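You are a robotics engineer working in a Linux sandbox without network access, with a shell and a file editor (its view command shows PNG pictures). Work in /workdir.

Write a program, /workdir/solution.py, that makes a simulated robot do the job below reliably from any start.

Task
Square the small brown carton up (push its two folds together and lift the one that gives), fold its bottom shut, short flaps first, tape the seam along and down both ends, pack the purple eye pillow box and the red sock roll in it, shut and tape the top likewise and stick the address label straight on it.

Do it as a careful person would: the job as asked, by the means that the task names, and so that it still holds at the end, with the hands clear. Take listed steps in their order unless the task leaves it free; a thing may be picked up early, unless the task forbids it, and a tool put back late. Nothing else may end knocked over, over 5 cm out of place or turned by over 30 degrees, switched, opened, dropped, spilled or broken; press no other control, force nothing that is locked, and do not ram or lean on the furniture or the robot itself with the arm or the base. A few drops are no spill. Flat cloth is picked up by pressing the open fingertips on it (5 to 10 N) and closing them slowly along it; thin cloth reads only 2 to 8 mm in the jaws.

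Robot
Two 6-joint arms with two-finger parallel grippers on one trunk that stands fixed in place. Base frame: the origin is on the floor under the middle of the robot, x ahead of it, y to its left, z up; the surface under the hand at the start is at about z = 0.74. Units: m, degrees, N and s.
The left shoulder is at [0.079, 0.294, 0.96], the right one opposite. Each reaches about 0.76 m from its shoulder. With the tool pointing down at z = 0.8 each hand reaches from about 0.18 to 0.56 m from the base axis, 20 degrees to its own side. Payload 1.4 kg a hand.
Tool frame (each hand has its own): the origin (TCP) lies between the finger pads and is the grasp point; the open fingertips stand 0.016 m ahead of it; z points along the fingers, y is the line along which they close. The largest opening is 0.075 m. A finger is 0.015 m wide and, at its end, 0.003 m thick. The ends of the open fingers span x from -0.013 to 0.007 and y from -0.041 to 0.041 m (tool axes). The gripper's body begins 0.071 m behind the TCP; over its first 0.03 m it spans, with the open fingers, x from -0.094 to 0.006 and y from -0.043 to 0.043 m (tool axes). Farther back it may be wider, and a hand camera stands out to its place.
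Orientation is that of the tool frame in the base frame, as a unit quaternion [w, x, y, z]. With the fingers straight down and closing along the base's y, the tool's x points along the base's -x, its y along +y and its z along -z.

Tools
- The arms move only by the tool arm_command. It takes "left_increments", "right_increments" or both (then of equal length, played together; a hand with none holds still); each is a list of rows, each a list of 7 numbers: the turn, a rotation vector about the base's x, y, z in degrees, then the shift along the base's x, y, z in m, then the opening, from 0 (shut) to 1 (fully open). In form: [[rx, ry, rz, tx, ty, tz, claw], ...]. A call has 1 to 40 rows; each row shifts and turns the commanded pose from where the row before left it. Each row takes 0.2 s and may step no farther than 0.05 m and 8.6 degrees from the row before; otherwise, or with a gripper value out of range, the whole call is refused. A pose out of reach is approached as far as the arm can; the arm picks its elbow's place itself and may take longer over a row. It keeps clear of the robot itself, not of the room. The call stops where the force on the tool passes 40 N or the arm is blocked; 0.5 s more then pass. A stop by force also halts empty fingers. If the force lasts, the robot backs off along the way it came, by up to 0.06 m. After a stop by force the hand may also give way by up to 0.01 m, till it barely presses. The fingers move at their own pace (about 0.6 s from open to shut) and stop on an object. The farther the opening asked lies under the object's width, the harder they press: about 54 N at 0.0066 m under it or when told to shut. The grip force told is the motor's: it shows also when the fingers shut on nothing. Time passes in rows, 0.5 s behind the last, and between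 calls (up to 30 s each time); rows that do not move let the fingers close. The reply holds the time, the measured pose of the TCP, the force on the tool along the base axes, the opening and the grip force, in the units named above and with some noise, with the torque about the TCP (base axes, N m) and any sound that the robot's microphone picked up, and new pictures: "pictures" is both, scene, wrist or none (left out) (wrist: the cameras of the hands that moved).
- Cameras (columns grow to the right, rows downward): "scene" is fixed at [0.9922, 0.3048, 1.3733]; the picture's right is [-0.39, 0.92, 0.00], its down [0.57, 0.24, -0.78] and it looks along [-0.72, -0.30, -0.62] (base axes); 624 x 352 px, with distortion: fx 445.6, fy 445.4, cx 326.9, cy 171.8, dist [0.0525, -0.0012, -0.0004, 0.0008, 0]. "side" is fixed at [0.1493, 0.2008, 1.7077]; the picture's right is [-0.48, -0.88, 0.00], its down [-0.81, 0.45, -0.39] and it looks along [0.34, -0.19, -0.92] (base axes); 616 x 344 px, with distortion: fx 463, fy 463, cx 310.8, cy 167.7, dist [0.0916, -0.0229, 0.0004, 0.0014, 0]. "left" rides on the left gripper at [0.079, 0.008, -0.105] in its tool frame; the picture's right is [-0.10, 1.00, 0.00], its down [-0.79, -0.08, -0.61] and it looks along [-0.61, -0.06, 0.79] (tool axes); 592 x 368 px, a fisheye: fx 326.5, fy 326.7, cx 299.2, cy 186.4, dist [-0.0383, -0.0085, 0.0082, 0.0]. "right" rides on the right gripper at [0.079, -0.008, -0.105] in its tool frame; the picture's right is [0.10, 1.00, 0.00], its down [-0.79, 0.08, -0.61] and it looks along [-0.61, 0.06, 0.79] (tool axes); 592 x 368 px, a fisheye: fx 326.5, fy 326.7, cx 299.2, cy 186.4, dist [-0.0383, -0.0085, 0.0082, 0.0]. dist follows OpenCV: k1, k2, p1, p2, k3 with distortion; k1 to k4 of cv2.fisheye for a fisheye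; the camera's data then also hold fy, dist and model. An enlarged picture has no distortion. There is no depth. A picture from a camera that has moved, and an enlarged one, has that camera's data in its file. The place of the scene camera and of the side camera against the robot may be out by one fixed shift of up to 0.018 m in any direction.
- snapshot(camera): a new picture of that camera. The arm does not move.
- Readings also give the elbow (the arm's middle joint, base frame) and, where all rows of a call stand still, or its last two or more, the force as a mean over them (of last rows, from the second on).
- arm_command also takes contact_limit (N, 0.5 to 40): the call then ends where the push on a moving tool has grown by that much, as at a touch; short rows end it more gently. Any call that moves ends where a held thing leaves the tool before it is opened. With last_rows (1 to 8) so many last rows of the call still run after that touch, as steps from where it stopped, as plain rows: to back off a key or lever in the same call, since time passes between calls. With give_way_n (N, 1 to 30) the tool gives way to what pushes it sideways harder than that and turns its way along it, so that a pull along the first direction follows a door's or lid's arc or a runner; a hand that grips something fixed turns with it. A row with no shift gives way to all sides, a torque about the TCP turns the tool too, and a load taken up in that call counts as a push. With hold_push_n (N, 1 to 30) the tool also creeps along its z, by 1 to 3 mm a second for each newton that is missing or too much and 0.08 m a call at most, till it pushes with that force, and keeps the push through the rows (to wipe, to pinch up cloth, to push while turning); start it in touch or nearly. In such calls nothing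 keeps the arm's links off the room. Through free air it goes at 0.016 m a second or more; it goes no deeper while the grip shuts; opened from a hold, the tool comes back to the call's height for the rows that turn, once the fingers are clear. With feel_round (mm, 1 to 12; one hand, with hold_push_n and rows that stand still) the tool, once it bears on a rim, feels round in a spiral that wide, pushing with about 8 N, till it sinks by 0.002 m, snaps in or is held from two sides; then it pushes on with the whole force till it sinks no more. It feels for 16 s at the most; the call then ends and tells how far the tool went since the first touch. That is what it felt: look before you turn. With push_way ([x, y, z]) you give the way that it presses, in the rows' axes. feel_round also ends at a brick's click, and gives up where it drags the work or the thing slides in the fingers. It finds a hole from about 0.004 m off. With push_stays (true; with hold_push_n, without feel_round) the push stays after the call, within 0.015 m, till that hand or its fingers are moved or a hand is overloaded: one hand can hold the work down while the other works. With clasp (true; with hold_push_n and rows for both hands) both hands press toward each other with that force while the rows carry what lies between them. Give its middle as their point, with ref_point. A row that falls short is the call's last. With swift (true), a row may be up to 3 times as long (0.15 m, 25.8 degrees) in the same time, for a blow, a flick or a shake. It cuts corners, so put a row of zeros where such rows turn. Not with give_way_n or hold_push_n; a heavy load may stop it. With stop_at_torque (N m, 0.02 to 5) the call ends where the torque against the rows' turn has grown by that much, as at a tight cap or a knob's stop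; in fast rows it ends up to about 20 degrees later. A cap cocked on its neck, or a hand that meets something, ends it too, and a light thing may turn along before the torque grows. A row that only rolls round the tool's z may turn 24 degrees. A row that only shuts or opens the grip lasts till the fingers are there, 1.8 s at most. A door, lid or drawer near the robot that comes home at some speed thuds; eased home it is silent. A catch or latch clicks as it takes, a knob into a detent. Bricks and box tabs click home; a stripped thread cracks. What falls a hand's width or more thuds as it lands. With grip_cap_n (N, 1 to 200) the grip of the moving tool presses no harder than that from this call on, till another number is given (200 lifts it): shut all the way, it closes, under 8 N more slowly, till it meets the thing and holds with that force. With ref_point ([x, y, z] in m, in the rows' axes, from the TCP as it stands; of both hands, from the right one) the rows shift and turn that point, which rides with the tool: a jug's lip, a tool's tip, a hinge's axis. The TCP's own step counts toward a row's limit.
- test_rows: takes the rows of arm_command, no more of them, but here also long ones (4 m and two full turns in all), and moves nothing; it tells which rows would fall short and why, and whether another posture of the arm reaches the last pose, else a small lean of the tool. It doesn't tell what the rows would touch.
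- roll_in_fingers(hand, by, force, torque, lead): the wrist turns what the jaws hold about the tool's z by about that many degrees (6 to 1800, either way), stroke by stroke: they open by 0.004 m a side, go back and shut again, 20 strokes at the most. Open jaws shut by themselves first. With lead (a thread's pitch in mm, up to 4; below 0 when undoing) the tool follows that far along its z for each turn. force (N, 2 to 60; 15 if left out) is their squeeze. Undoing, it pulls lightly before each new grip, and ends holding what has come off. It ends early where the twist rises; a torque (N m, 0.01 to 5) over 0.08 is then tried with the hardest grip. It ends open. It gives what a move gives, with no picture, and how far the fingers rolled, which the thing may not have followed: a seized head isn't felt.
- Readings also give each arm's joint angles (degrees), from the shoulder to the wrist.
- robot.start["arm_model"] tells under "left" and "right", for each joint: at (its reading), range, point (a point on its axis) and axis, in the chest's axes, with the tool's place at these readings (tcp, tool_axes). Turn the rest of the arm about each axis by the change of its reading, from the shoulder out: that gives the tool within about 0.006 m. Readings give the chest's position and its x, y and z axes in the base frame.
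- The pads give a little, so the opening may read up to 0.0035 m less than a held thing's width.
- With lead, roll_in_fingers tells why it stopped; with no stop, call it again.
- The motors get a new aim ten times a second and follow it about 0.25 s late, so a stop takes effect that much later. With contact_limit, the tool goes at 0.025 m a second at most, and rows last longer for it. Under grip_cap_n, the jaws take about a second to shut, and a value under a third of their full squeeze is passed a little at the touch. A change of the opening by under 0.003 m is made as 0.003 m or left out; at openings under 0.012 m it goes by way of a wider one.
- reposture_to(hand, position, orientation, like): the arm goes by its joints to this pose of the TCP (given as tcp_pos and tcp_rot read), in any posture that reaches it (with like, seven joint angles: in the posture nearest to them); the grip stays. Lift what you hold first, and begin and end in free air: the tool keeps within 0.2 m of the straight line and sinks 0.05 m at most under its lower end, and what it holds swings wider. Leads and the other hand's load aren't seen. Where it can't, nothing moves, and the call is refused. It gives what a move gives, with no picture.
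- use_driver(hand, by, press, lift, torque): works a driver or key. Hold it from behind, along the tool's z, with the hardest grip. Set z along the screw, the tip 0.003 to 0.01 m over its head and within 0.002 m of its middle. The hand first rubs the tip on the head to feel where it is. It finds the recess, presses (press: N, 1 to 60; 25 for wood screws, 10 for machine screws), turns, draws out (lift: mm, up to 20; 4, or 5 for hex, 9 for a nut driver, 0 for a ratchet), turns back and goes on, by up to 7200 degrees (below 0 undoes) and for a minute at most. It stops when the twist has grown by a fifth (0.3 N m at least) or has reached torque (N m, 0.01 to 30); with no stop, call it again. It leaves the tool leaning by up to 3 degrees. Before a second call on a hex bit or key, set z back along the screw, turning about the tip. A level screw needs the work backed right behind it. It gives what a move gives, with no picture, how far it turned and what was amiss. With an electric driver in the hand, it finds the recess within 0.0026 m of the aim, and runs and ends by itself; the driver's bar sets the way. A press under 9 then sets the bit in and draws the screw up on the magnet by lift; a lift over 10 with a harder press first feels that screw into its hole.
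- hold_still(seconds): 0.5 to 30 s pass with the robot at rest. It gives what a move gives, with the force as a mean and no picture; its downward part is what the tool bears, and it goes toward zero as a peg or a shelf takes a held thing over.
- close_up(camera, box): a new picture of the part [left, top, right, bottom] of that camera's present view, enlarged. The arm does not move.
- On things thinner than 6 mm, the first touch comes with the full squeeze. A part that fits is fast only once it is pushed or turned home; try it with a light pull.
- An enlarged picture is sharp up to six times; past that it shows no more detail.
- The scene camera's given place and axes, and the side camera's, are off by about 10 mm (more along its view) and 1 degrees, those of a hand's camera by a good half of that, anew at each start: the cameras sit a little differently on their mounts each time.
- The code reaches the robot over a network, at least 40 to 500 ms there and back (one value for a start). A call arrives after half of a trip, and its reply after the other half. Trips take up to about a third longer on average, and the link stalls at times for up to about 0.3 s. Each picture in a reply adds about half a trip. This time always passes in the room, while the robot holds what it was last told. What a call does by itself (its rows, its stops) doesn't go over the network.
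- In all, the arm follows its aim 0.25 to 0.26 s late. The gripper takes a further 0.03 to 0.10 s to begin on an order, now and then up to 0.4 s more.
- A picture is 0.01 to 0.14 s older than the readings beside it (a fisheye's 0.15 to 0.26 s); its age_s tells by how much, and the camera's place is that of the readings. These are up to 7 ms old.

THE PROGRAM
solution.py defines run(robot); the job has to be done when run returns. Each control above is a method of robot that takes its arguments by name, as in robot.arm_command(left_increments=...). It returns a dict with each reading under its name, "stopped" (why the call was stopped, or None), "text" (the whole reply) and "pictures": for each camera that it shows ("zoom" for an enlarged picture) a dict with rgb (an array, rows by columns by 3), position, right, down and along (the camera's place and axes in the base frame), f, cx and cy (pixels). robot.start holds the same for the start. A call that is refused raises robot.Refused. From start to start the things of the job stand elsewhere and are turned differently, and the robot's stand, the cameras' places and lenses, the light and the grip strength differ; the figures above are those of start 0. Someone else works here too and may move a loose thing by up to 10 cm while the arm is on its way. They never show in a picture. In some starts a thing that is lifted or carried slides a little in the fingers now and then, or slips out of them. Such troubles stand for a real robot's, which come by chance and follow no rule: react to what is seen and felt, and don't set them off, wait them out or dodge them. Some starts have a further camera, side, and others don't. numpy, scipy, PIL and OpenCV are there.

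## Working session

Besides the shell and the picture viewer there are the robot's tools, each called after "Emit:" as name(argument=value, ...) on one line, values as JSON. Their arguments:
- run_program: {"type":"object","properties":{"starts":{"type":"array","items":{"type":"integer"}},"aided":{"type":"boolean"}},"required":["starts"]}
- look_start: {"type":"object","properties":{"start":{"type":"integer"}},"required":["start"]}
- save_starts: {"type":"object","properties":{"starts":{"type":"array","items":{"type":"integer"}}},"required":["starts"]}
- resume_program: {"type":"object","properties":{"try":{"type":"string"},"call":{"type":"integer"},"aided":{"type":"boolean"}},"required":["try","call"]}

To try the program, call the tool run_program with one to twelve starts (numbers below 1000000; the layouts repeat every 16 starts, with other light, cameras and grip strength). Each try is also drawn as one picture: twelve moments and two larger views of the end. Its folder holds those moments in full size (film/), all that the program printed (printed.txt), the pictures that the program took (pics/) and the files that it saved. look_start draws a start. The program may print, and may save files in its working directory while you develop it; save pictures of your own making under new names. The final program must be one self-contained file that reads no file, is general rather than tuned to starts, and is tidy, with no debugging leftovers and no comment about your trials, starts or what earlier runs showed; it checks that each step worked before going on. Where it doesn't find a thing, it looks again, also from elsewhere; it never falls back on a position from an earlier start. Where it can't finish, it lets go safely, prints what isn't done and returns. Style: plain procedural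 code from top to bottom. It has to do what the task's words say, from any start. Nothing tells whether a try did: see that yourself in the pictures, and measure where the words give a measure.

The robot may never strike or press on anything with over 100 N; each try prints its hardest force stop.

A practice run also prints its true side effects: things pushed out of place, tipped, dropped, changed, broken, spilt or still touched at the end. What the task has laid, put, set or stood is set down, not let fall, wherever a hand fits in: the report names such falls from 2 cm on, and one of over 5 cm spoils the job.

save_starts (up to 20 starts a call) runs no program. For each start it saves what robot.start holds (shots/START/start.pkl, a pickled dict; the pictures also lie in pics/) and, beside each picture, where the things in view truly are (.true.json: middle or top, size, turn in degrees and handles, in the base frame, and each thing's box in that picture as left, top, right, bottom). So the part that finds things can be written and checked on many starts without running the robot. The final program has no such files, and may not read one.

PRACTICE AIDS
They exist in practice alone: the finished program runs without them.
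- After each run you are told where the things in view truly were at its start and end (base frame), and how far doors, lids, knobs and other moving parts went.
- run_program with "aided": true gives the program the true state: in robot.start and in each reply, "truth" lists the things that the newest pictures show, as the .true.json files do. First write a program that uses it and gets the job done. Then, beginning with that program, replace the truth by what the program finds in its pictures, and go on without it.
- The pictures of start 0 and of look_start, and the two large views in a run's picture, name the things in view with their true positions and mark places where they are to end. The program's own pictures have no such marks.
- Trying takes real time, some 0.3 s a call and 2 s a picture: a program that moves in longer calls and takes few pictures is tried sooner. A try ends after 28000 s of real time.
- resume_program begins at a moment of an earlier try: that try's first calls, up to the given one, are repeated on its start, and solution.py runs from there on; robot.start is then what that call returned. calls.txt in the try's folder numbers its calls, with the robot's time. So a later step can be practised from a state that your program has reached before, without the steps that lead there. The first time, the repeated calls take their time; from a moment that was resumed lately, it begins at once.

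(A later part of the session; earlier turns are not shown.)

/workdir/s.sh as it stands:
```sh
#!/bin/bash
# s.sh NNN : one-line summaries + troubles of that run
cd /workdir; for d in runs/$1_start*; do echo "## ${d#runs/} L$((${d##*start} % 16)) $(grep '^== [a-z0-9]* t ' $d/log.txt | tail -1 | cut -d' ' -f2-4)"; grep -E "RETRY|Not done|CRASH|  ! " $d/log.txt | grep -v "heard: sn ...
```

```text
truly, at the start (base frame, m): small brown carton middle [0.402, 0.162, 0.742], turned -96.0 degrees; purple eye pillow box middle [0.423, 0.459, 0.758], turned 153.0 degrees; small brown carton inside top [0.357, 0.167, 0.818], turned -96.0 degrees; red sock roll middle [0.412, -0.161, 0.76], turned 87.0 degrees; address label middle [0.56, 0.48, 0.815], turned -79.0 degrees; red tape gun middle [0.532, -0.311, 0.769], turned 17.0 degrees; small brown carton right wall middle [0.382, -0.022, 0.744], turned to 2.0 degrees (shut 90.0, open 0.0); small brown carton right bottom flap middle [0.298, -0.013, 0.744], turned to -0.0 degrees (shut 90.0, open 0.0); small brown carton right top flap middle [0.467, -0.031, 0.744], turned to -0.0 degrees (shut 90.0, open 0.0); small brown carton back wall middle [0.386, 0.013, 0.751], turned to 178.0 degrees (shut 90.0, open 0.0); label feeder middle [0.586, 0.485, 0.777], turned -79.0 degrees; small brown carton back bottom flap middle [0.297, 0.022, 0.751], turned to 0.0 degrees (shut 90.0, open 0.0)
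truly, at the end (base frame, m): small brown carton middle [0.48, -0.083, 0.792], turned -50.0 degrees; address label middle [0.397, -0.163, 0.845], turned -138.0 degrees; small brown carton back wall middle [0.367, -0.187, 0.792], turned to 92.6 degrees (shut 90.0, open 0.0); small brown carton back top flap middle [0.396, -0.163, 0.843], turned to 90.3 degrees (shut 90.0, open 0.0); small brown carton right top flap middle [0.47, -0.193, 0.839], turned to 89.9 degrees (shut 90.0, open 0.0); small brown carton right wall middle [0.496, -0.221, 0.792], turned to 87.4 degrees (shut 90.0, open 0.0); small brown carton left top flap middle [0.377, -0.078, 0.839], turned to 89.9 degrees (shut 90.0, open 0.0); small brown carton front top flap middle [0.451, -0.108, 0.843], turned to 90.2 degrees (shut 90.0, open 0.0); red tape gun middle [0.533, -0.31, 0.769], turned 17.0 degrees; label feeder middle [0.586, 0.485, 0.777], turned -79.0 degrees; small brown carton left wall middle [0.351, -0.05, 0.792], turned to 87.4 degrees (shut 90.0, open 0.0)
truly, parts that move: small brown carton right wall turns from 90 (shut) to 0 (open) degrees: 2 at the start, 2 to 135 on the way, 87.4 at the end; small brown carton right bottom flap turns from 90 (shut) to 0 (open) degrees: -0 at the start, -0 to 153.7 on the way, 89.7 at the end; small brown carton right top flap turns from 90 (shut) to 0 (open) degrees: -0 at the start, -0 to 125.9 on the way, 89.9 at the end; small brown carton back wall turns from 90 (shut) to 0 (open) degrees: 178 at the start, 45 to 178 on the way, 92.6 at the end; small brown carton back bottom flap turns from 90 (shut) to 0 (open) degrees: 0 at the start, -1.5 to 90.4 on the way, 90 at the end; small brown carton left bottom flap turns from 90 (shut)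 to 0 (open) degrees: 0 at the start, 0 to 153.9 on the way, 89.7 at the end; small brown carton front bottom flap turns from 90 (shut) to 0 (open) degrees: 0 at the start, 0 to 90.3 on the way, 90 at the end; small brown carton left wall turns from 90 (shut) to 0 (open) degrees: 2 at the start, 2 to 135 on the way, 87.4 at the end

start 127: the program ran to its end; ended at 1302 s after 856 calls; force stops 0; side effects: none; picture: runs/120_start127/film.png
truly, at the start (base frame, m): small brown carton middle [0.319, 0.038, 0.742], turned -80.0 degrees; purple eye pillow box middle [0.306, 0.277, 0.758], turned 47.0 degrees; small brown carton inside top [0.275, 0.03, 0.818], turned -80.0 degrees; red sock roll middle [0.427, -0.248, 0.76], turned -85.0 degrees; address label middle [0.463, 0.344, 0.815], turned -108.0 degrees; small brown carton back bottom flap middle [0.258, -0.126, 0.751], turned to 0.0 degrees (shut 90.0, open 0.0); small brown carton back wall middle [0.345, -0.11, 0.751], turned to 178.0 degrees (shut 90.0, open 0.0); small brown carton front bottom flap middle [0.231, 0.022, 0.742], turned to 0.0 degrees (shut 90.0, open 0.0); small brown carton left bottom flap middle [0.229, 0.057, 0.748], turned to 0.0 degrees (shut 90.0, open 0.0); small brown carton left wall middle [0.312, 0.072, 0.748], turned to 2.0 degrees (shut 90.0, open 0.0); small brown carton left top flap middle [0.396, 0.088, 0.748], turned to 0.0 degrees (shut 90.0, open 0.0); small brown carton back top flap middle [0.433, -0.094, 0.751], turned to 0.0 degrees (shut 90.0, open 0.0); label feeder middle [0.488, 0.336, 0.777], turned -108.0 degrees; small brown carton front top flap middle [0.406, 0.054, 0.742], turned to 0.0 degrees (shut 90.0, open 0.0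); carton leaflet middle [0.662, -0.049, 0.873], turned -90.0 degrees
truly, at the end (base frame, m): small brown carton middle [0.473, -0.065, 0.792], turned -45.0 degrees; address label middle [0.405, -0.151, 0.845], turned -134.0 degrees; small brown carton back wall middle [0.369, -0.178, 0.792], turned to 92.5 degrees (shut 90.0, open 0.0); small brown carton back top flap middle [0.396, -0.151, 0.843], turned to 90.3 degrees (shut 90.0, open 0.0); red tape gun middle [0.46, -0.428, 0.769], turned 11.0 degrees; label feeder middle [0.488, 0.336, 0.777], turned -108.0 degrees; small brown carton right top flap middle [0.472, -0.175, 0.839], turned to 89.9 degrees (shut 90.0, open 0.0); small brown carton right wall middle [0.5, -0.2, 0.792], turned to 87.5 degrees (shut 90.0, open 0.0); small brown carton back bottom flap middle [0.396, -0.151, 0.742], turned to 90.0 degrees (shut 90.0, open 0.0); small brown carton left top flap middle [0.37, -0.068, 0.839], turned to 90.0 degrees (shut 90.0, open 0.0); small brown carton front top flap middle [0.446, -0.092, 0.843], turned to 90.3 degrees (shut 90.0, open 0.0); small brown carton left wall middle [0.342, -0.043, 0.792], turned to 87.5 degrees (shut 90.0, open 0.0)
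truly, parts that move: small brown carton back bottom flap turns from 90 (shut) to 0 (open) degrees: 0 at the start, -1.7 to 90.3 on the way, 90 at the end; small brown carton back wall turns from 90 (shut) to 0 (open) degrees: 178 at the start, 45 to 178 on the way, 92.5 at the end; small brown carton front bottom flap turns from 90 (shut) to 0 (open) degrees: 0 at the start, 0 to 90.3 on the way, 90 at the end; small brown carton left bottom flap turns from 90 (shut) to 0 (open) degrees: 0 at the start, 0 to 152.2 on the way, 89.7 at the end; small brown carton left wall turns from 90 (shut) to 0 (open) degrees: 2 at the start, 2 to 135 on the way, 87.5 at the end; small brown carton left top flap turns from 90 (shut) to 0 (open) degrees: 0 at the start, 0 to 151.6 on the way, 90 at the end; small brown carton back top flap turns from 90 (shut) to 0 (open) degrees: 0 at the start, -1.4 to 90.3 on the way, 90.3 at the end; small brown carton front top flap turns from 90 (shut) to 0 (open) degrees: 0 at the start, -0.7 to 90.3 on the way, 90.3 at the end

start 128: the program ran to its end; ended at 1594 s after 905 calls; force stops 0; side effects: none; picture: runs/120_start128/film.png
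truly, at the start (base frame, m): small brown carton middle [0.44, 0.015, 0.742], turned -90.0 degrees; purple eye pillow box middle [0.338, 0.28, 0.758], turned -84.0 degrees; small brown carton inside top [0.395, 0.015, 0.818], turned -90.0 degrees; red sock roll middle [0.37, -0.32, 0.76], turned -86.0 degrees; address label middle [0.52, 0.305, 0.815], turned -90.0 degrees; small brown carton back bottom flap middle [0.351, -0.135, 0.751], turned to 0.0 degrees (shut 90.0, open 0.0); small brown carton back wall middle [0.44, -0.135, 0.751], turned to 178.0 degrees (shut 90.0, open 0.0); small brown carton left bottom flap middle [0.355, 0.05, 0.748], turned to 0.0 degrees (shut 90.0, open 0.0); small brown carton front bottom flap middle [0.351, 0.015, 0.742], turned to 0.0 degrees (shut 90.0, open 0.0); small brown carton left wall middle [0.44, 0.05, 0.748], turned to 2.0 degrees (shut 90.0, open 0.0); small brown carton back top flap middle [0.529, -0.135, 0.751], turned to 0.0 degrees (shut 90.0, open 0.0); small brown carton front top flap middle [0.529, 0.015, 0.742], turned to 0.0 degrees (shut 90.0, open 0.0); small brown carton left top flap middle [0.525, 0.05, 0.748], turned to 0.0 degrees (shut 90.0, open 0.0); label feeder middle [0.546, 0.305, 0.777], turned -90.0 degrees; red tape gun middle [0.458, -0.448, 0.769], turned 5.0 degrees; carton leaflet middle [0.724, 0.02, 0.873], turned -90.0 degrees
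truly, at the end (base frame, m): small brown carton middle [0.48, -0.078, 0.792], turned -47.0 degrees; address label middle [0.398, -0.16, 0.845], turned -137.0 degrees; small brown carton back wall middle [0.371, -0.188, 0.792], turned to 92.6 degrees (shut 90.0, open 0.0); small brown carton back top flap middle [0.399, -0.162, 0.843], turned to 90.2 degrees (shut 90.0, open 0.0); red tape gun middle [0.455, -0.447, 0.769], turned 4.0 degrees; small brown carton right top flap middle [0.474, -0.188, 0.839], turned to 89.9 degrees (shut 90.0, open 0.0); small brown carton right wall middle [0.502, -0.215, 0.792], turned to 87.4 degrees (shut 90.0, open 0.0); small brown carton back bottom flap middle [0.399, -0.162, 0.742], turned to 90.0 degrees (shut 90.0, open 0.0); small brown carton left top flap middle [0.377, -0.078, 0.839], turned to 89.9 degrees (shut 90.0, open 0.0); label feeder middle [0.546, 0.305, 0.777], turned -90.0 degrees; small brown carton front top flap middle [0.452, -0.104, 0.843], turned to 90.2 degrees (shut 90.0, open 0.0); small brown carton left wall middle [0.349, -0.051, 0.792], turned to 87.4 degrees (shut 90.0, open 0.0)
truly, parts that move: small brown carton back bottom flap turns from 90 (shut) to 0 (open) degrees: 0 at the start, -2.2 to 90.4 on the way, 90 at the end; small brown carton back wall turns from 90 (shut) to 0 (open) degrees: 178 at the start, 45 to 178 on the way, 92.6 at the end; small brown carton left bottom flap turns from 90 (shut) to 0 (open) degrees: 0 at the start, 0 to 155.7 on the way, 89.7 at the end; small brown carton front bottom flap turns from 90 (shut) to 0 (open) degrees: 0 at the start, -1.9 to 90.4 on the way, 90 at the end; small brown carton left wall turns from 90 (shut) to 0 (open) degrees: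 2 at the start, 2 to 135 on the way, 87.4 at the end; small brown carton back top flap turns from 90 (shut) to 0 (open) degrees: 0 at the start, -0.6 to 90.3 on the way, 90.2 at the end; small brown carton front top flap turns from 90 (shut) to 0 (open) degrees: 0 at the start, 0 to 90.3 on the way, 90.2 at the end; small brown carton left top flap turns from 90 (shut) to 0 (open) degrees: 0 at the start, 0 to 151.3 on the way, 89.9 at the end

start 129: the program ran to its end; ended at 1624 s after 946 calls; force stops 0; side effects: none; picture: runs/120_start129/film.png
truly, at the start (base frame, m): small brown carton middle [0.478, -0.006, 0.742], turned -100.0 degrees; purple eye pillow box middle [0.428, 0.217, 0.758], turned 174.0 degrees; small brown carton inside top [0.434, 0.002, 0.818], turned -100.0 degrees; red sock roll middle [0.425, -0.303, 0.76], turned -84.0 degrees; address label middle [0.576, 0.331, 0.815], turned -94.0 degrees; small brown carton back bottom flap middle [0.364, -0.138, 0.751], turned to 0.0 degrees (shut 90.0, open 0.0); small brown carton back wall middle [0.452, -0.154, 0.751], turned to 178.0 degrees (shut 90.0, open 0.0); small brown carton left bottom flap middle [0.401, 0.043, 0.748], turned to 0.0 degrees (shut 90.0, open 0.0); small brown carton back top flap middle [0.539, -0.169, 0.751], turned to 0.0 degrees (shut 90.0, open 0.0); small brown carton front bottom flap middle [0.391, 0.01, 0.742], turned to 0.0 degrees (shut 90.0, open 0.0); small brown carton left wall middle [0.484, 0.028, 0.748], turned to 2.0 degrees (shut 90.0, open 0.0); label feeder middle [0.602, 0.329, 0.777], turned -94.0 degrees; small brown carton front top flap middle [0.566, -0.022, 0.742], turned to 0.0 degrees (shut 90.0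, open 0.0); small brown carton left top flap middle [0.568, 0.013, 0.748], turned to 0.0 degrees (shut 90.0, open 0.0)
truly, at the end (base frame, m): small brown carton middle [0.405, 0.139, 0.793], turned -55.0 degrees; purple eye pillow box middle [0.344, 0.036, 0.765], turned 41.0 degrees; small brown carton inside top [0.342, 0.095, 0.748], turned -55.0 degrees; red sock roll middle [0.396, 0.078, 0.767], turned -139.0 degrees; address label middle [0.576, 0.331, 0.815], turned -94.0 degrees; small brown carton left top flap middle [0.301, 0.155, 0.852], turned to 70.9 degrees (shut 90.0, open 0.0); small brown carton left wall middle [0.279, 0.184, 0.793], turned to 87.6 degrees (shut 90.0, open 0.0); small brown carton front top flap middle [0.405, 0.139, 0.881], turned to -0.6 degrees (shut 90.0, open 0.0); small brown carton left bottom flap middle [0.303, 0.154, 0.746], turned to 89.7 degrees (shut 90.0, open 0.0); small brown carton back top flap middle [0.288, 0.05, 0.881], turned to 10.5 degrees (shut 90.0, open 0.0); small brown carton front bottom flap middle [0.373, 0.117, 0.742], turned to 89.9 degrees (shut 90.0, open 0.0); small brown carton back wall middle [0.282, 0.046, 0.792], turned to 92.4 degrees (shut 90.0, open 0.0); small brown carton back bottom flap middle [0.314, 0.068, 0.742], turned to 89.9 degrees (shut 90.0, open 0.0); label feeder middle [0.602, 0.329, 0.777], turned -94.0 degrees; small brown carton right top flap middle [0.407, 0.001, 0.877], turned to 1.4 degrees (shut 90.0, open 0.0)
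truly, parts that move: small brown carton back bottom flap turns from 90 (shut) to 0 (open) degrees: 0 at the start, -1.9 to 90.3 on the way, 89.9 at the end; small brown carton back wall turns from 90 (shut) to 0 (open) degrees: 178 at the start, 45 to 178 on the way, 92.4 at the end; small brown carton left bottom flap turns from 90 (shut) to 0 (open) degrees: 0 at the start, 0 to 152.9 on the way, 89.7 at the end; small brown carton back top flap turns from 90 (shut) to 0 (open) degrees: 0 at the start, 0 to 33.6 on the way, 10.5 at the end; small brown carton front bottom flap turns from 90 (shut) to 0 (open) degrees: 0 at the start, -0.8 to 90.3 on the way, 89.9 at the end; small brown carton left wall turns from 90 (shut) to 0 (open) degrees: 2 at the start, 2 to 135 on the way, 87.6 at the end; small brown carton front top flap turns from 90 (shut) to 0 (open) degrees: 0 at the start, -0.8 to 9.3 on the way, -0.6 at the end; small brown carton left top flap turns from 90 (shut) to 0 (open) degrees: 0 at the start, -1.5 to 164.5 on the way, 70.9 at the end

start 130: the program ran to its end; ended at 1299 s after 747 calls; force stops 0; side effects: none; picture: runs/120_start130/film.png
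truly, at the start (base frame, m): small brown carton middle [0.379, 0.129, 0.742], turned -89.0 degrees; purple eye pillow box middle [0.356, 0.341, 0.758], turned 92.0 degrees; small brown carton inside top [0.334, 0.128, 0.818], turned -89.0 degrees; red sock roll middle [0.371, -0.178, 0.76], turned -87.0 degrees; address label middle [0.5, 0.439, 0.815], turned -105.0 degrees; small brown carton back bottom flap middle [0.292, -0.022, 0.751], turned to 0.0 degrees (shut 90.0, open 0.0); small brown carton right bottom flap middle [0.296, -0.057, 0.744], turned to -0.0 degrees (shut 90.0, open 0.0); small brown carton back wall middle [0.381, -0.021, 0.751], turned to 178.0 degrees (shut 90.0, open 0.0); small brown carton right wall middle [0.381, -0.056, 0.744], turned to 2.0 degrees (shut 90.0, open 0.0); small brown carton front bottom flap middle [0.29, 0.128, 0.742], turned to 0.0 degrees (shut 90.0, open 0.0); small brown carton left bottom flap middle [0.294, 0.163, 0.748], turned to 0.0 degrees (shut 90.0, open 0.0); small brown carton back top flap middle [0.469, -0.02, 0.751], turned to 0.0 degrees (shut 90.0, open 0.0); small brown carton right top flap middle [0.466, -0.055, 0.744], turned to -0.0 degrees (shut 90.0, open 0.0); small brown carton left wall middle [0.379, 0.164, 0.748], turned to 2.0 degrees (shut 90.0, open 0.0); small brown carton front top flap middle [0.468, 0.13, 0.742], turned to 0.0 degrees (shut 90.0, open 0.0); small brown carton left top flap middle [0.464, 0.165, 0.748], turned to 0.0 degrees (shut 90.0, open 0.0)
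truly, at the end (base frame, m): small brown carton middle [0.468, -0.085, 0.792], turned -47.0 degrees; address label middle [0.392, -0.17, 0.845], turned -137.0 degrees; small brown carton back wall middle [0.36, -0.194, 0.792], turned to 92.6 degrees (shut 90.0, open 0.0); small brown carton back top flap middle [0.388, -0.168, 0.843], turned to 90.2 degrees (shut 90.0, open 0.0); small brown carton right top flap middle [0.463, -0.195, 0.839], turned to 89.9 degrees (shut 90.0, open 0.0); label feeder middle [0.525, 0.433, 0.777], turned -106.0 degrees; small brown carton right wall middle [0.49, -0.222, 0.792], turned to 87.4 degrees (shut 90.0, open 0.0); small brown carton left top flap middle [0.365, -0.084, 0.839], turned to 89.9 degrees (shut 90.0, open 0.0); small brown carton front top flap middle [0.44, -0.111, 0.843], turned to 90.2 degrees (shut 90.0, open 0.0); small brown carton left wall middle [0.338, -0.057, 0.792], turned to 87.4 degrees (shut 90.0, open 0.0); red tape gun middle [0.563, -0.307, 0.769], turned 6.0 degrees
truly, parts that move: small brown carton back bottom flap turns from 90 (shut) to 0 (open) degrees: 0 at the start, -2.2 to 90.4 on the way, 90 at the end; small brown carton right bottom flap turns from 90 (shut) to 0 (open) degrees: -0 at the start, -0 to 158 on the way, 89.7 at the end; small brown carton back wall turns from 90 (shut) to 0 (open) degrees: 178 at the start, 45 to 178 on the way, 92.6 at the end; small brown carton right wall turns from 90 (shut) to 0 (open) degrees: 2 at the start, 2 to 135 on the way, 87.4 at the end; small brown carton front bottom flap turns from 90 (shut) to 0 (open) degrees: 0 at the start, -0.2 to 90.4 on the way, 90 at the end; small brown carton left bottom flap turns from 90 (shut) to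 0 (open) degrees: 0 at the start, 0 to 156 on the way, 89.7 at the end; small brown carton back top flap turns from 90 (shut) to 0 (open) degrees: 0 at the start, -0.9 to 90.3 on the way, 90.2 at the end; small brown carton right top flap turns from 90 (shut) to 0 (open) degrees: -0 at the start, -0 to 126.9 on the way, 89.9 at the end

start 131: the program ran to its end; ended at 1144 s after 761 calls; force stops 0; side effects: none; picture: runs/120_start131/film.png
truly, at the start (base frame, m): small brown carton middle [0.428, 0.137, 0.742], turned -114.0 degrees; purple eye pillow box middle [0.367, 0.347, 0.758], turned -47.0 degrees; small brown carton inside top [0.387, 0.155, 0.818], turned -114.0 degrees; red sock roll middle [0.464, -0.202, 0.76], turned -94.0 degrees; address label middle [0.542, 0.448, 0.815], turned -113.0 degrees; small brown carton back bottom flap middle [0.285, 0.036, 0.751], turned to 0.0 degrees (shut 90.0, open 0.0); small brown carton right bottom flap middle [0.275, 0.002, 0.744], turned to -0.0 degrees (shut 90.0, open 0.0); small brown carton back wall middle [0.367, 0.0, 0.751], turned to 178.0 degrees (shut 90.0, open 0.0); small brown carton back top flap middle [0.448, -0.036, 0.751], turned to 0.0 degrees (shut 90.0, open 0.0); small brown carton front bottom flap middle [0.346, 0.173, 0.742], turned to 0.0 degrees (shut 90.0, open 0.0); small brown carton left bottom flap middle [0.364, 0.203, 0.748], turned to 0.0 degrees (shut 90.0, open 0.0); small brown carton left wall middle [0.442, 0.169, 0.748], turned to 2.0 degrees (shut 90.0, open 0.0); small brown carton front top flap middle [0.509, 0.101, 0.742], turned to 0.0 degrees (shut 90.0, open 0.0); small brown carton left top flap middle [0.519, 0.134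, 0.748], turned to 0.0 degrees (shut 90.0, open 0.0); label feeder middle [0.566, 0.438, 0.777], turned -113.0 degrees
truly, at the end (base frame, m): small brown carton middle [0.478, -0.094, 0.792], turned -45.0 degrees; address label middle [0.401, -0.182, 0.845], turned -135.0 degrees; small brown carton back wall middle [0.374, -0.207, 0.792], turned to 92.6 degrees (shut 90.0, open 0.0); small brown carton back top flap middle [0.401, -0.18, 0.843], turned to 90.3 degrees (shut 90.0, open 0.0); small brown carton right top flap middle [0.477, -0.204, 0.839], turned to 89.9 degrees (shut 90.0, open 0.0); red tape gun middle [0.492, -0.376, 0.769], turned 4.0 degrees; small brown carton left top flap middle [0.375, -0.098, 0.839], turned to 89.9 degrees (shut 90.0, open 0.0); small brown carton right wall middle [0.505, -0.23, 0.792], turned to 87.4 degrees (shut 90.0, open 0.0); small brown carton back bottom flap middle [0.401, -0.18, 0.742], turned to 90.0 degrees (shut 90.0, open 0.0); small brown carton front top flap middle [0.451, -0.121, 0.843], turned to 90.2 degrees (shut 90.0, open 0.0); label feeder middle [0.566, 0.438, 0.777], turned -113.0 degrees; small brown carton left wall middle [0.347, -0.072, 0.792], turned to 87.4 degrees (shut 90.0, open 0.0)
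truly, parts that move: small brown carton back bottom flap turns from 90 (shut) to 0 (open) degrees: 0 at the start, -1.6 to 90.3 on the way, 90 at the end; small brown carton right bottom flap turns from 90 (shut) to 0 (open) degrees: -0 at the start, -0 to 152.2 on the way, 89.7 at the end; small brown carton back wall turns from 90 (shut) to 0 (open) degrees: 178 at the start, 45 to 178 on the way, 92.6 at the end; small brown carton back top flap turns from 90 (shut) to 0 (open) degrees: 0 at the start, -1 to 90.3 on the way, 90.3 at the end; small brown carton front bottom flap turns from 90 (shut) to 0 (open) degrees: 0 at the start, -1.7 to 90.4 on the way, 90 at the end; small brown carton left bottom flap turns from 90 (shut) to 0 (open) degrees: 0 at the start, 0 to 156.6 on the way, 89.7 at the end; small brown carton left wall turns from 90 (shut) to 0 (open) degrees: 2 at the start, 2 to 135 on the way, 87.4 at the end; small brown carton front top flap turns from 90 (shut) to 0 (open) degrees: 0 at the start, -1.7 to 90.3 on the way, 90.2 at the end
```

```bash
cd /workdir; ./s.sh 120
```

```text
## 120_start120 L8 sock t 1243
RETRY t 453 call 235 a long flap jams ['shut_end', 'fold_long', 'turn_flap']
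  ! 353 639.2 heard: rip, rip
  ! 369 665.7 heard: snap, rip
RETRY t 713 call 390 the tape does not lie along the seam and down both ends ['tape_end']
RETRY t 1081 call 575 the box cannot be gripped where it lies ['<lambda>', 'pack', 'take']
  ! 678 1270.9 stopped in row 2 (left hand): the force on the tool passed its limit at 43 N (the readings are from after the stop); the commanded pose
RETRY t 1271 call 678 a move was stopped in row 2 (left hand): the force on the tool passed its limit at 43 N (the readings are from  ['shut_end', 'fo
  ! 705 1319.7 stopped in row 2 (left hand): the force on the tool passed its limit at 43 N (the readings are from after the stop); the commanded pose
## 120_start121 L9 back t 1242
  ! 402 681.9 left hand out of reach, approached as far as the arm can: row 1 (row 1: the arm can't take that pose from this posture; short by 0.0 m a
## 120_start122 L10 back t 1210
## 120_start123 L11 back t 1207
## 120_start124 L12 back t 1169
  ! 671 1022.1 right hand out of reach, approached as far as the arm can: row 1 (row 1: the arm can't take that pose from this posture; short by 0.0 m
## 120_start125 L13 back t 1443
## 120_start126 L14 back t 1357
  ! 140 270.8 stopped in row 5 (right hand): the held thing left the tool; the commanded pose is now the measured one
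  ! 592 1107.5 heard: snap, rip
## 120_start127 L15 back t 1297
  ! 82 144.8 right hand out of reach, approached as far as the arm can: row 6 (row 6: the arm would meet the robot's body; short by 0.027 m and 4.0 de
  ! 83 145.5 right hand out of reach, approached as far as the arm can: row 1 (row 1: the arm would meet the robot's body; short by 0.039 m and 7.0 de
  ! 506 814.2 left hand out of reach, approached as far as the arm can: row 1 (row 1: the arm would meet the other arm; short by 0.007 m and 1.0 degre
  ! 507 815.0 left hand out of reach, approached as far as the arm can: row 1 (row 1: the arm would meet the other arm; short by 0.014 m and 3.0 degre
  ! 508 815.8 stopped in row 1 (left hand): the arm was blocked (arm near the other arm); the commanded pose is now the measured one
RETRY t 816 call 508 a move was stopped in row 1 (left hand): the arm was blocked (arm near the other arm); the commanded pose is no ['shut_end', 'fol
  ! 658 1019.9 stopped in row 5 (right hand): the held thing left the tool; the commanded pose is now the measured one
RETRY t 1020 call 658 a move was stopped in row 5 (right hand): the held thing left the tool; the commanded pose is now the measured  ['tape_end', 'ta
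## 120_start128 L0 back t 1590
RETRY t 1324 call 738 the gun does not stay in the hand ['put_gun_back', 'carry', 'take']
RETRY t 1411 call 789 the gun does not stay in the hand ['put_gun_back', 'carry', 'take']
RETRY t 1498 call 844 the gun does not stay in the hand ['put_gun_back', 'carry', 'take']
## 120_start129 L1 sock t 1092
RETRY t 1150 call 660 the short flaps do not stay down ['shut_end']
RETRY t 1259 call 724 the short flaps do not stay down ['shut_end']
RETRY t 1365 call 788 the short flaps do not stay down ['shut_end']
RETRY t 1472 call 853 the short flaps do not stay down ['shut_end']
RETRY t 1579 call 916 the short flaps do not stay down ['shut_end']
Not done, as the short flaps do not stay down: folding the top shut, taping the top, sticking the label on, putting the gun back.
## 120_start130 L2 back t 1292
  ! 149 287.9 stopped in row 5 (right hand): the held thing left the tool; the commanded pose is now the measured one
## 120_start131 L3 back t 1138
```

```bash
cd /workdir; sed -n '/^== stood/,$p' runs/120_start120/log.txt | grep -v "shift\|heard \[\|^took\|^gun\|^box\|^sock" | cut -c1-200
```

```text
== stood t 358 real 189 call 174
6 see t 362 mid [ 0.427 -0.104  0.867] hd 43.4 sk 72.1 sh 0.62 [-3 -6 -3 12] | off [  6 -12   0] 0.8 sk 84 [0 0 0 0]
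  rated 0.9
7 see t 412 mid [ 0.406 -0.108  0.867] hd 48.2 sk 86.3 sh 0.44 [-3 93 -3 78] | off [-3 -1  1] 2.4 sk 87 [22 95 -2 77]
8 see t 418 mid [ 0.404 -0.11   0.867] hd 47.4 sk 86.0 sh 0.65 [-3 93 -3 78] | off [-4 -3  1] 1.5 sk 87 [22 95 -2 77]
  rated 1.08
RETRY t 453 call 235 a long flap jams ['shut_end', 'fold_long', 'turn_flap']
== trouble1 235
9 see t 484 mid [ 0.413 -0.1    0.867] hd 43.8 sk 89.9 sh 0.64 [36 93  0 84] | off [-4  1  0] 0.5 sk 87 [34 95  0 82]
  rated 1.07
10 see t 544 mid [ 0.422 -0.098  0.867] hd 43.7 sk 86.8 sh 0.76 [54 90 48 90] | off [-1 -1  0] 0.2 sk 88 [53 95 49 89]
== shut1 t 544 real 75 call 291
11 see t 548 mid [ 0.428 -0.101  0.867] hd 43.8 sk 82.5 sh 0.65 [54 90 48 90] | off [ 5 -4  0] 0.1 sk 88 [53 95 49 89]
tape 0.62 -50 [  0.624   0.964   1.037   0.732   0.04   50.     56.    322.5     0.      0.052]
  slid gun [-0.5  0.   0.5] 0.022
  ! 353 639.2 heard: rip, rip
  ! 369 665.7 heard: snap, rip
[ 0.124 -0.056 53.    -4.     0.   ] roller [133.  -2. -54.] g 53 F [5. 1. 0.] C [ 0.  3. -1.] [90. 95. 90. 90.] slip [-1. -6.  3.]
  ! 373 669.9 heard: snap
12 see t 709 mid [ 0.418 -0.097  0.867] hd 43.9 sk 90.0 sh 0.69 [90 90 90 90] | off [-4  1  1] 0.2 sk 88 [90 95 90 90]
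  tape seen ['1.00/1.00', '1.00/0.77', '1.00/1.00', '1.00/1.00', '1.00/1.00', '0.55/1.00'] 0.12716621 0.019686807
RETRY t 713 call 390 the tape does not lie along the seam and down both ends ['tape_end']
== trouble2 390
13 see t 731 mid [ 0.424 -0.104  0.867] hd 43.8 sk 81.6 sh 0.67 [93 90 78 90] | off [ 2 -6  1] 0.3 sk 88 [90 95 90 90]
tape 0.61 -50 [  0.608   0.964   1.037   0.734   0.04   50.     50.    307.5    -0.003   0.052]
  slid gun [0.  0.  2.5] 0.022
[ 0.124 -0.056 53.    -4.     0.   ] roller [127.  -1. -55.] g 53 F [ 3.  2. -1.] C [-5. -2. -1.] [90. 95. 90. 90.] slip [ 2. -3.  5.]
  ! 473 851.5 heard: snap
14 see t 892 mid [ 0.42  -0.101  0.867] hd 44.1 sk 90.0 sh 0.70 [90 90 90 90] | off [-5 -1  1] 0.2 sk 88 [90 95 90 90]
  tape seen ['1.00/1.00', '1.00/0.73', '1.00/1.00', '1.00/1.00', '1.00/1.00', '0.69/1.00'] 0.11424138 0.4832858
== tape1 t 896 real 257 call 491
15 see t 940 mid [ 0.429 -0.036  0.867] hd 6.9 sk 90.0 sh 0.60 [90 90 90 90] | off [-2 -7  0] 3.7 sk 88 [90 95 90 90]
16 see t 980 mid [ 0.435 -0.036  0.867] hd 4.8 sk 90.0 sh 0.66 [90 90 90 90] | off [-1 -5  0] 2.5 sk 88 [90 95 90 90]
roll 0.37 [ 0.4598 -0.0337  0.8185]
17 see t 1026 mid [ 0.456 -0.039  0.818] hd 5.5 sk 90.0 sh 0.86 [0 0 0 0] | off [-1 -2  0] 0.1 sk 88 [ 7  1  1 -1]
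stand up 0.95 left (30, -1, 0, 26) [0.425  0.01   0.7925]
18 see t 1058 mid [0.429 0.003 0.792] hd 42.1 sk 90.0 sh 0.62 [0 0 0 0] | off [ 0 -1  0] 0.3 sk 88 [ 4  1  1 -1]
== turned t 1058 real 165 call 560
19 see t 1062 mid [0.431 0.001 0.792] hd 42.3 sk 90.0 sh 0.64 [0 0 0 0] | off [ 1 -3  0] 0.1 sk 88 [ 4  1  1 -1]
RETRY t 1081 call 575 the box cannot be gripped where it lies ['<lambda>', 'pack', 'take']
== trouble3 575
20 see t 1100 mid [0.429 0.004 0.792] hd 42.6 sk 90.0 sh 0.68 [0 0 0 0] | off [ 0 -1  0] 0.2 sk 88 [ 4  1  1 -1]
  spot box 0.68 (array([0.31 , 0.395]), 68)
  slid box [0. 0. 0.] 0.0514
  inside box 2704
== box t 1182 real 93 call 629
21 see t 1187 mid [0.43  0.004 0.792] hd 41.7 sk 90.0 sh 0.62 [0 0 0 0] | off [ 0 -1  0] 0.7 sk 88 [ 4  1  1 -1]
  slid sock [0. 0. 0.] 0.0525
  inside sock 2186
== sock t 1243 real 57 call 662
22 see t 1248 mid [0.428 0.002 0.792] hd 41.5 sk 90.0 sh 0.61 [0 0 0 0] | off [ 1 -1  0] 0.6 sk 88 [ 4  1  1 -1]
  rated 1.17
  ! 678 1270.9 stopped in row 2 (left hand): the force on the tool passed its limit at 43 N (the readings are from after the stop); the commanded pose is now the measured one
RETRY t 1271 call 678 a move was stopped in row 2 (left hand): the force on the tool passed its limit at 43 N (the readings are from  ['shut_end', 'fold_short', 'follow', 'move']
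== trouble4 678
  realign left True [0.016 3.076]
  realign right True [0.01  3.773]
23 see t 1300 mid [0.426 0.003 0.792] hd 42.0 sk 90.0 sh 0.74 [ 6 -3  0  3] | off [ 0 -1  0] 0.3 sk 88 [4 2 1 2]
  rated 1.17
  ! 705 1319.7 stopped in row 2 (left hand): the force on the tool passed its limit at 43 N (the readings are from after the stop); the commanded pose is now the measured one
RETRY t 1320 call 705 a move was stopped in row 2 (left hand): the force on the tool passed its limit at 43 N (the readings are from  ['shut_end', 'fold_short', 'follow', 'move']
== trouble5 705
  realign left True [0.014 2.437]
  realign right True [0.01  3.573]
24 see t 1348 mid [0.424 0.005 0.792] hd 41.7 sk 90.0 sh 0.81 [6 0 0 3] | off [ 1 -1  0] 0.2 sk 88 [4 2 1 2]
  rated 1.17
  ! 734 1370.4 stopped in row 2 (left hand): the force on the tool passed its limit at 41 N (the readings are from after the stop); the commanded pose is now the measured one
RETRY t 1370 call 734 a move was stopped in row 2 (left hand): the force on the tool passed its limit at 41 N (the readings are from  ['shut_end', 'fold_short', 'follow', 'move']
== trouble6 734
  realign left True [0.014 2.371]
  realign right True [0.011 3.454]
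25 see t 1399 mid [0.422 0.007 0.792] hd 41.2 sk 90.0 sh 0.67 [3 0 0 3] | off [ 0 -1  0] 0.1 sk 88 [4 2 1 2]
  rated 1.17
  ! 761 1419.0 stopped in row 2 (left hand): the force on the tool passed its limit at 42 N (the readings are from after the stop); the commanded pose is now the measured one
RETRY t 1419 call 761 a move was stopped in row 2 (left hand): the force on the tool passed its limit at 42 N (the readings are from  ['shut_end', 'fold_short', 'follow', 'move']
== trouble7 761
  realign left True [0.012 1.992]
  realign right True [0.009 3.471]
26 see t 1448 mid [0.42  0.009 0.792] hd 40.8 sk 90.0 sh 0.78 [ 6 -3  0  3] | off [ 1 -1  0] 0.0 sk 88 [4 2 1 2]
  rated 1.17
  ! 788 1467.4 stopped in row 2 (left hand): the force on the tool passed its limit at 41 N (the readings are from after the stop); the commanded pose is now the measured one
RETRY t 1467 call 788 a move was stopped in row 2 (left hand): the force on the tool passed its limit at 41 N (the readings are from  ['shut_end', 'fold_short', 'follow', 'move']
== trouble8 788
Not done, as a move was stopped in row 2 (left hand): the force on the tool passed its limit at 41 N (the readings are from : folding the top shut, taping the top, sticking the label on, putting the g
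  realign left True [0.012 2.18 ]
  realign right True [0.011 3.672]
home free 1.35
```

```bash
cd /workdir; sed -n '/^== turned/,/== trouble2/p' runs/120_start129/log.txt | grep -v "shift\|heard \[" | cut -c1-200; grep "spring\|^bench" runs/120_start129/log.txt; grep " see t" runs/120_start129/log.txt | head -8 | cut -c1-150
```

```text
== turned t 897 real 320 call 503
25 see t 900 mid [ 0.507 -0.019  0.792] hd 17.0 sk 90.0 sh 0.81 [0 0 0 0] | off [ 1 -4  0] 0.1 sk 87 [-1  2  1  1]
  realign left False [0.06  9.781]
26 see t 940 mid [ 0.318 -0.02   0.792] hd -7.2 sk 90.0 sh 0.56 [0 0 0 0] | off [-5  2  0] 0.4 sk 88 [-1 88 11 -1]
27 see t 946 mid [ 0.32  -0.026  0.792] hd -6.4 sk 90.0 sh 0.59 [0 0 0 0] | off [-3 -4  0] 0.8 sk 88 [-1 88 11 -1]
28 see t 984 mid [0.431 0.012 0.792] hd 42.3 sk 90.0 sh 0.60 [0 0 0 0] | off [-1  1  0] 1.1 sk 88 [-1 88 11 -1]
box [0.385 0.324] -99 0.79/1.00 off [-4 -2  0] -0.8 tilt 0
took box 0.25 0.0513 [ 1.5 -0.   0. ]
  slid box [0. 0. 0.] 0.0513
  inside box 1266
== box t 1031 real 155 call 583
29 see t 1036 mid [0.432 0.011 0.792] hd 41.6 sk 90.0 sh 0.43 [0 0 0 0] | off [ 1 -1  0] 0.5 sk 88 [-1 90 11 -1]
30 see t 1041 mid [0.429 0.014 0.792] hd 41.7 sk 90.0 sh 0.76 [0 0 0 0] | off [-3  2  0] 0.6 sk 88 [-1 90 11 -1]
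sock [ 0.388 -0.321] 6 0.58/1.00 off [-5 -1  0] -0.4 tilt 0
took sock 0.25 0.0517 [0. 0. 0.]
  slid sock [0. 0. 0.] 0.0517
  inside sock 864
== sock t 1092 real 66 call 621
31 see t 1096 mid [0.433 0.011 0.792] hd 41.5 sk 90.0 sh 0.62 [ 0  9 12 12] | off [ 1 -1  0] 0.5 sk 88 [-1 90 11 -1]
  rated 1.16
32 see t 1145 mid [0.356 0.09  0.792] hd 34.8 sk 90.0 sh 0.80 [ 0 72 12  0] | off [-6  4  0] 0.6 sk 88 [-1 78 11  1]
33 see t 1150 mid [0.359 0.085 0.792] hd 36.4 sk 90.0 sh 0.69 [ 0 63 12  3] | off [-3 -1  0] 2.1 sk 88 [-1 78 11  1]
RETRY t 1150 call 660 the short flaps do not stay down ['shut_end']
== trouble1 660
34 see t 1168 mid [0.36  0.087 0.792] hd 34.9 sk 90.0 sh 0.75 [ 0 72 12  0] | off [-2  2  0] 0.7 sk 88 [-1 78 11  1]
35 see t 1206 mid [0.424 0.016 0.792] hd 39.3 sk 90.0 sh 0.68 [ 0 72 12  0] | off [-4  3  0] 0.7 sk 88 [-1 78 11  1]
  rated 1.16
36 see t 1254 mid [0.359 0.091 0.792] hd 32.1 sk 90.0 sh 0.70 [ 0 57 12  3] | off [-4  1  0] 0.1 sk 88 [-1 64 11  1]
37 see t 1259 mid [0.359 0.089 0.792] hd 34.1 sk 90.0 sh 0.67 [ 0 57 12  3] | off [-3 -1  0] 2.1 sk 88 [-1 64 11  1]
RETRY t 1259 call 724 the short flaps do not stay down ['shut_end']
== trouble2 724
bench 0.4 [ 0.48 -0.05 20.  ] False
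1 see t 181 mid [ 0.478 -0.081  0.746] hd -9.8 sk 2.0 sh 0.90 [0 0 0 0] | off [-1  0  0] 0.6 sk 2 [0 0 0 0]
2 see t 204 mid [ 0.479 -0.051  0.746] hd 22.6 sk 2.0 sh 0.84 [0 0 0 0] | off [-3  1  0] 0.3 sk 2 [0 0 0 0]
3 see t 258 mid [ 0.463 -0.006  0.806] hd 22.6 sk 55.8 sh 0.90 [0 0 0 0] | off [-2  0 -1] 0.3 sk 57 [0 0 0 0]
4 see t 306 mid [0.441 0.061 0.818] hd 22.2 sk 91.5 sh 0.88 [0 0 0 0] | off [-2 -1  0] 0.6 sk 92 [0 0 0 0]
5 see t 336 mid [ 0.415 -0.078  0.867] hd 53.0 sk 99.9 sh 0.59 [0 0 0 0] | off [-10  14   0] 9.2 sk 82 [0 0 1 0]
6 see t 339 mid [ 0.418 -0.078  0.867] hd 51.7 sk 99.6 sh 0.50 [-3  0  0 -6] | off [-7 14  0] 7.8 sk 82 [0 0 1 0]
7 see t 344 mid [ 0.423 -0.094  0.867] hd 44.6 sk 82.2 sh 0.74 [ 0 -6 -3 -3] | off [-1 -2  0] 0.7 sk 82 [0 0 1 0]
8 see t 389 mid [ 0.422 -0.092  0.867] hd 45.2 sk 88.0 sh 0.76 [ 0 93 -3 96] | off [-2  0  0] 1.1 sk 87 [-1 95 -1 96]
```

```bash
cd /workdir; ls; wc -l dev/[a-i]_*.py
```

```text
__pycache__
b.sh
dev
f.sh
l.sh
m.png
mont.py
pics
py.sh
r.sh
runs
s.sh
shots
solution.py
start0
v.sh
   102 dev/a_base.py
   343 dev/b_move.py
    44 dev/c_cam.py
   187 dev/d_fit.py
   265 dev/e_cal.py
   243 dev/e_find.py
   185 dev/f_bits.py
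   376 dev/f_carton.py
   256 dev/g_flaps.py
   108 dev/h_label.py
   102 dev/h_pack.py
   161 dev/h_tape.py
   149 dev/i_job.py
  2521 total
```

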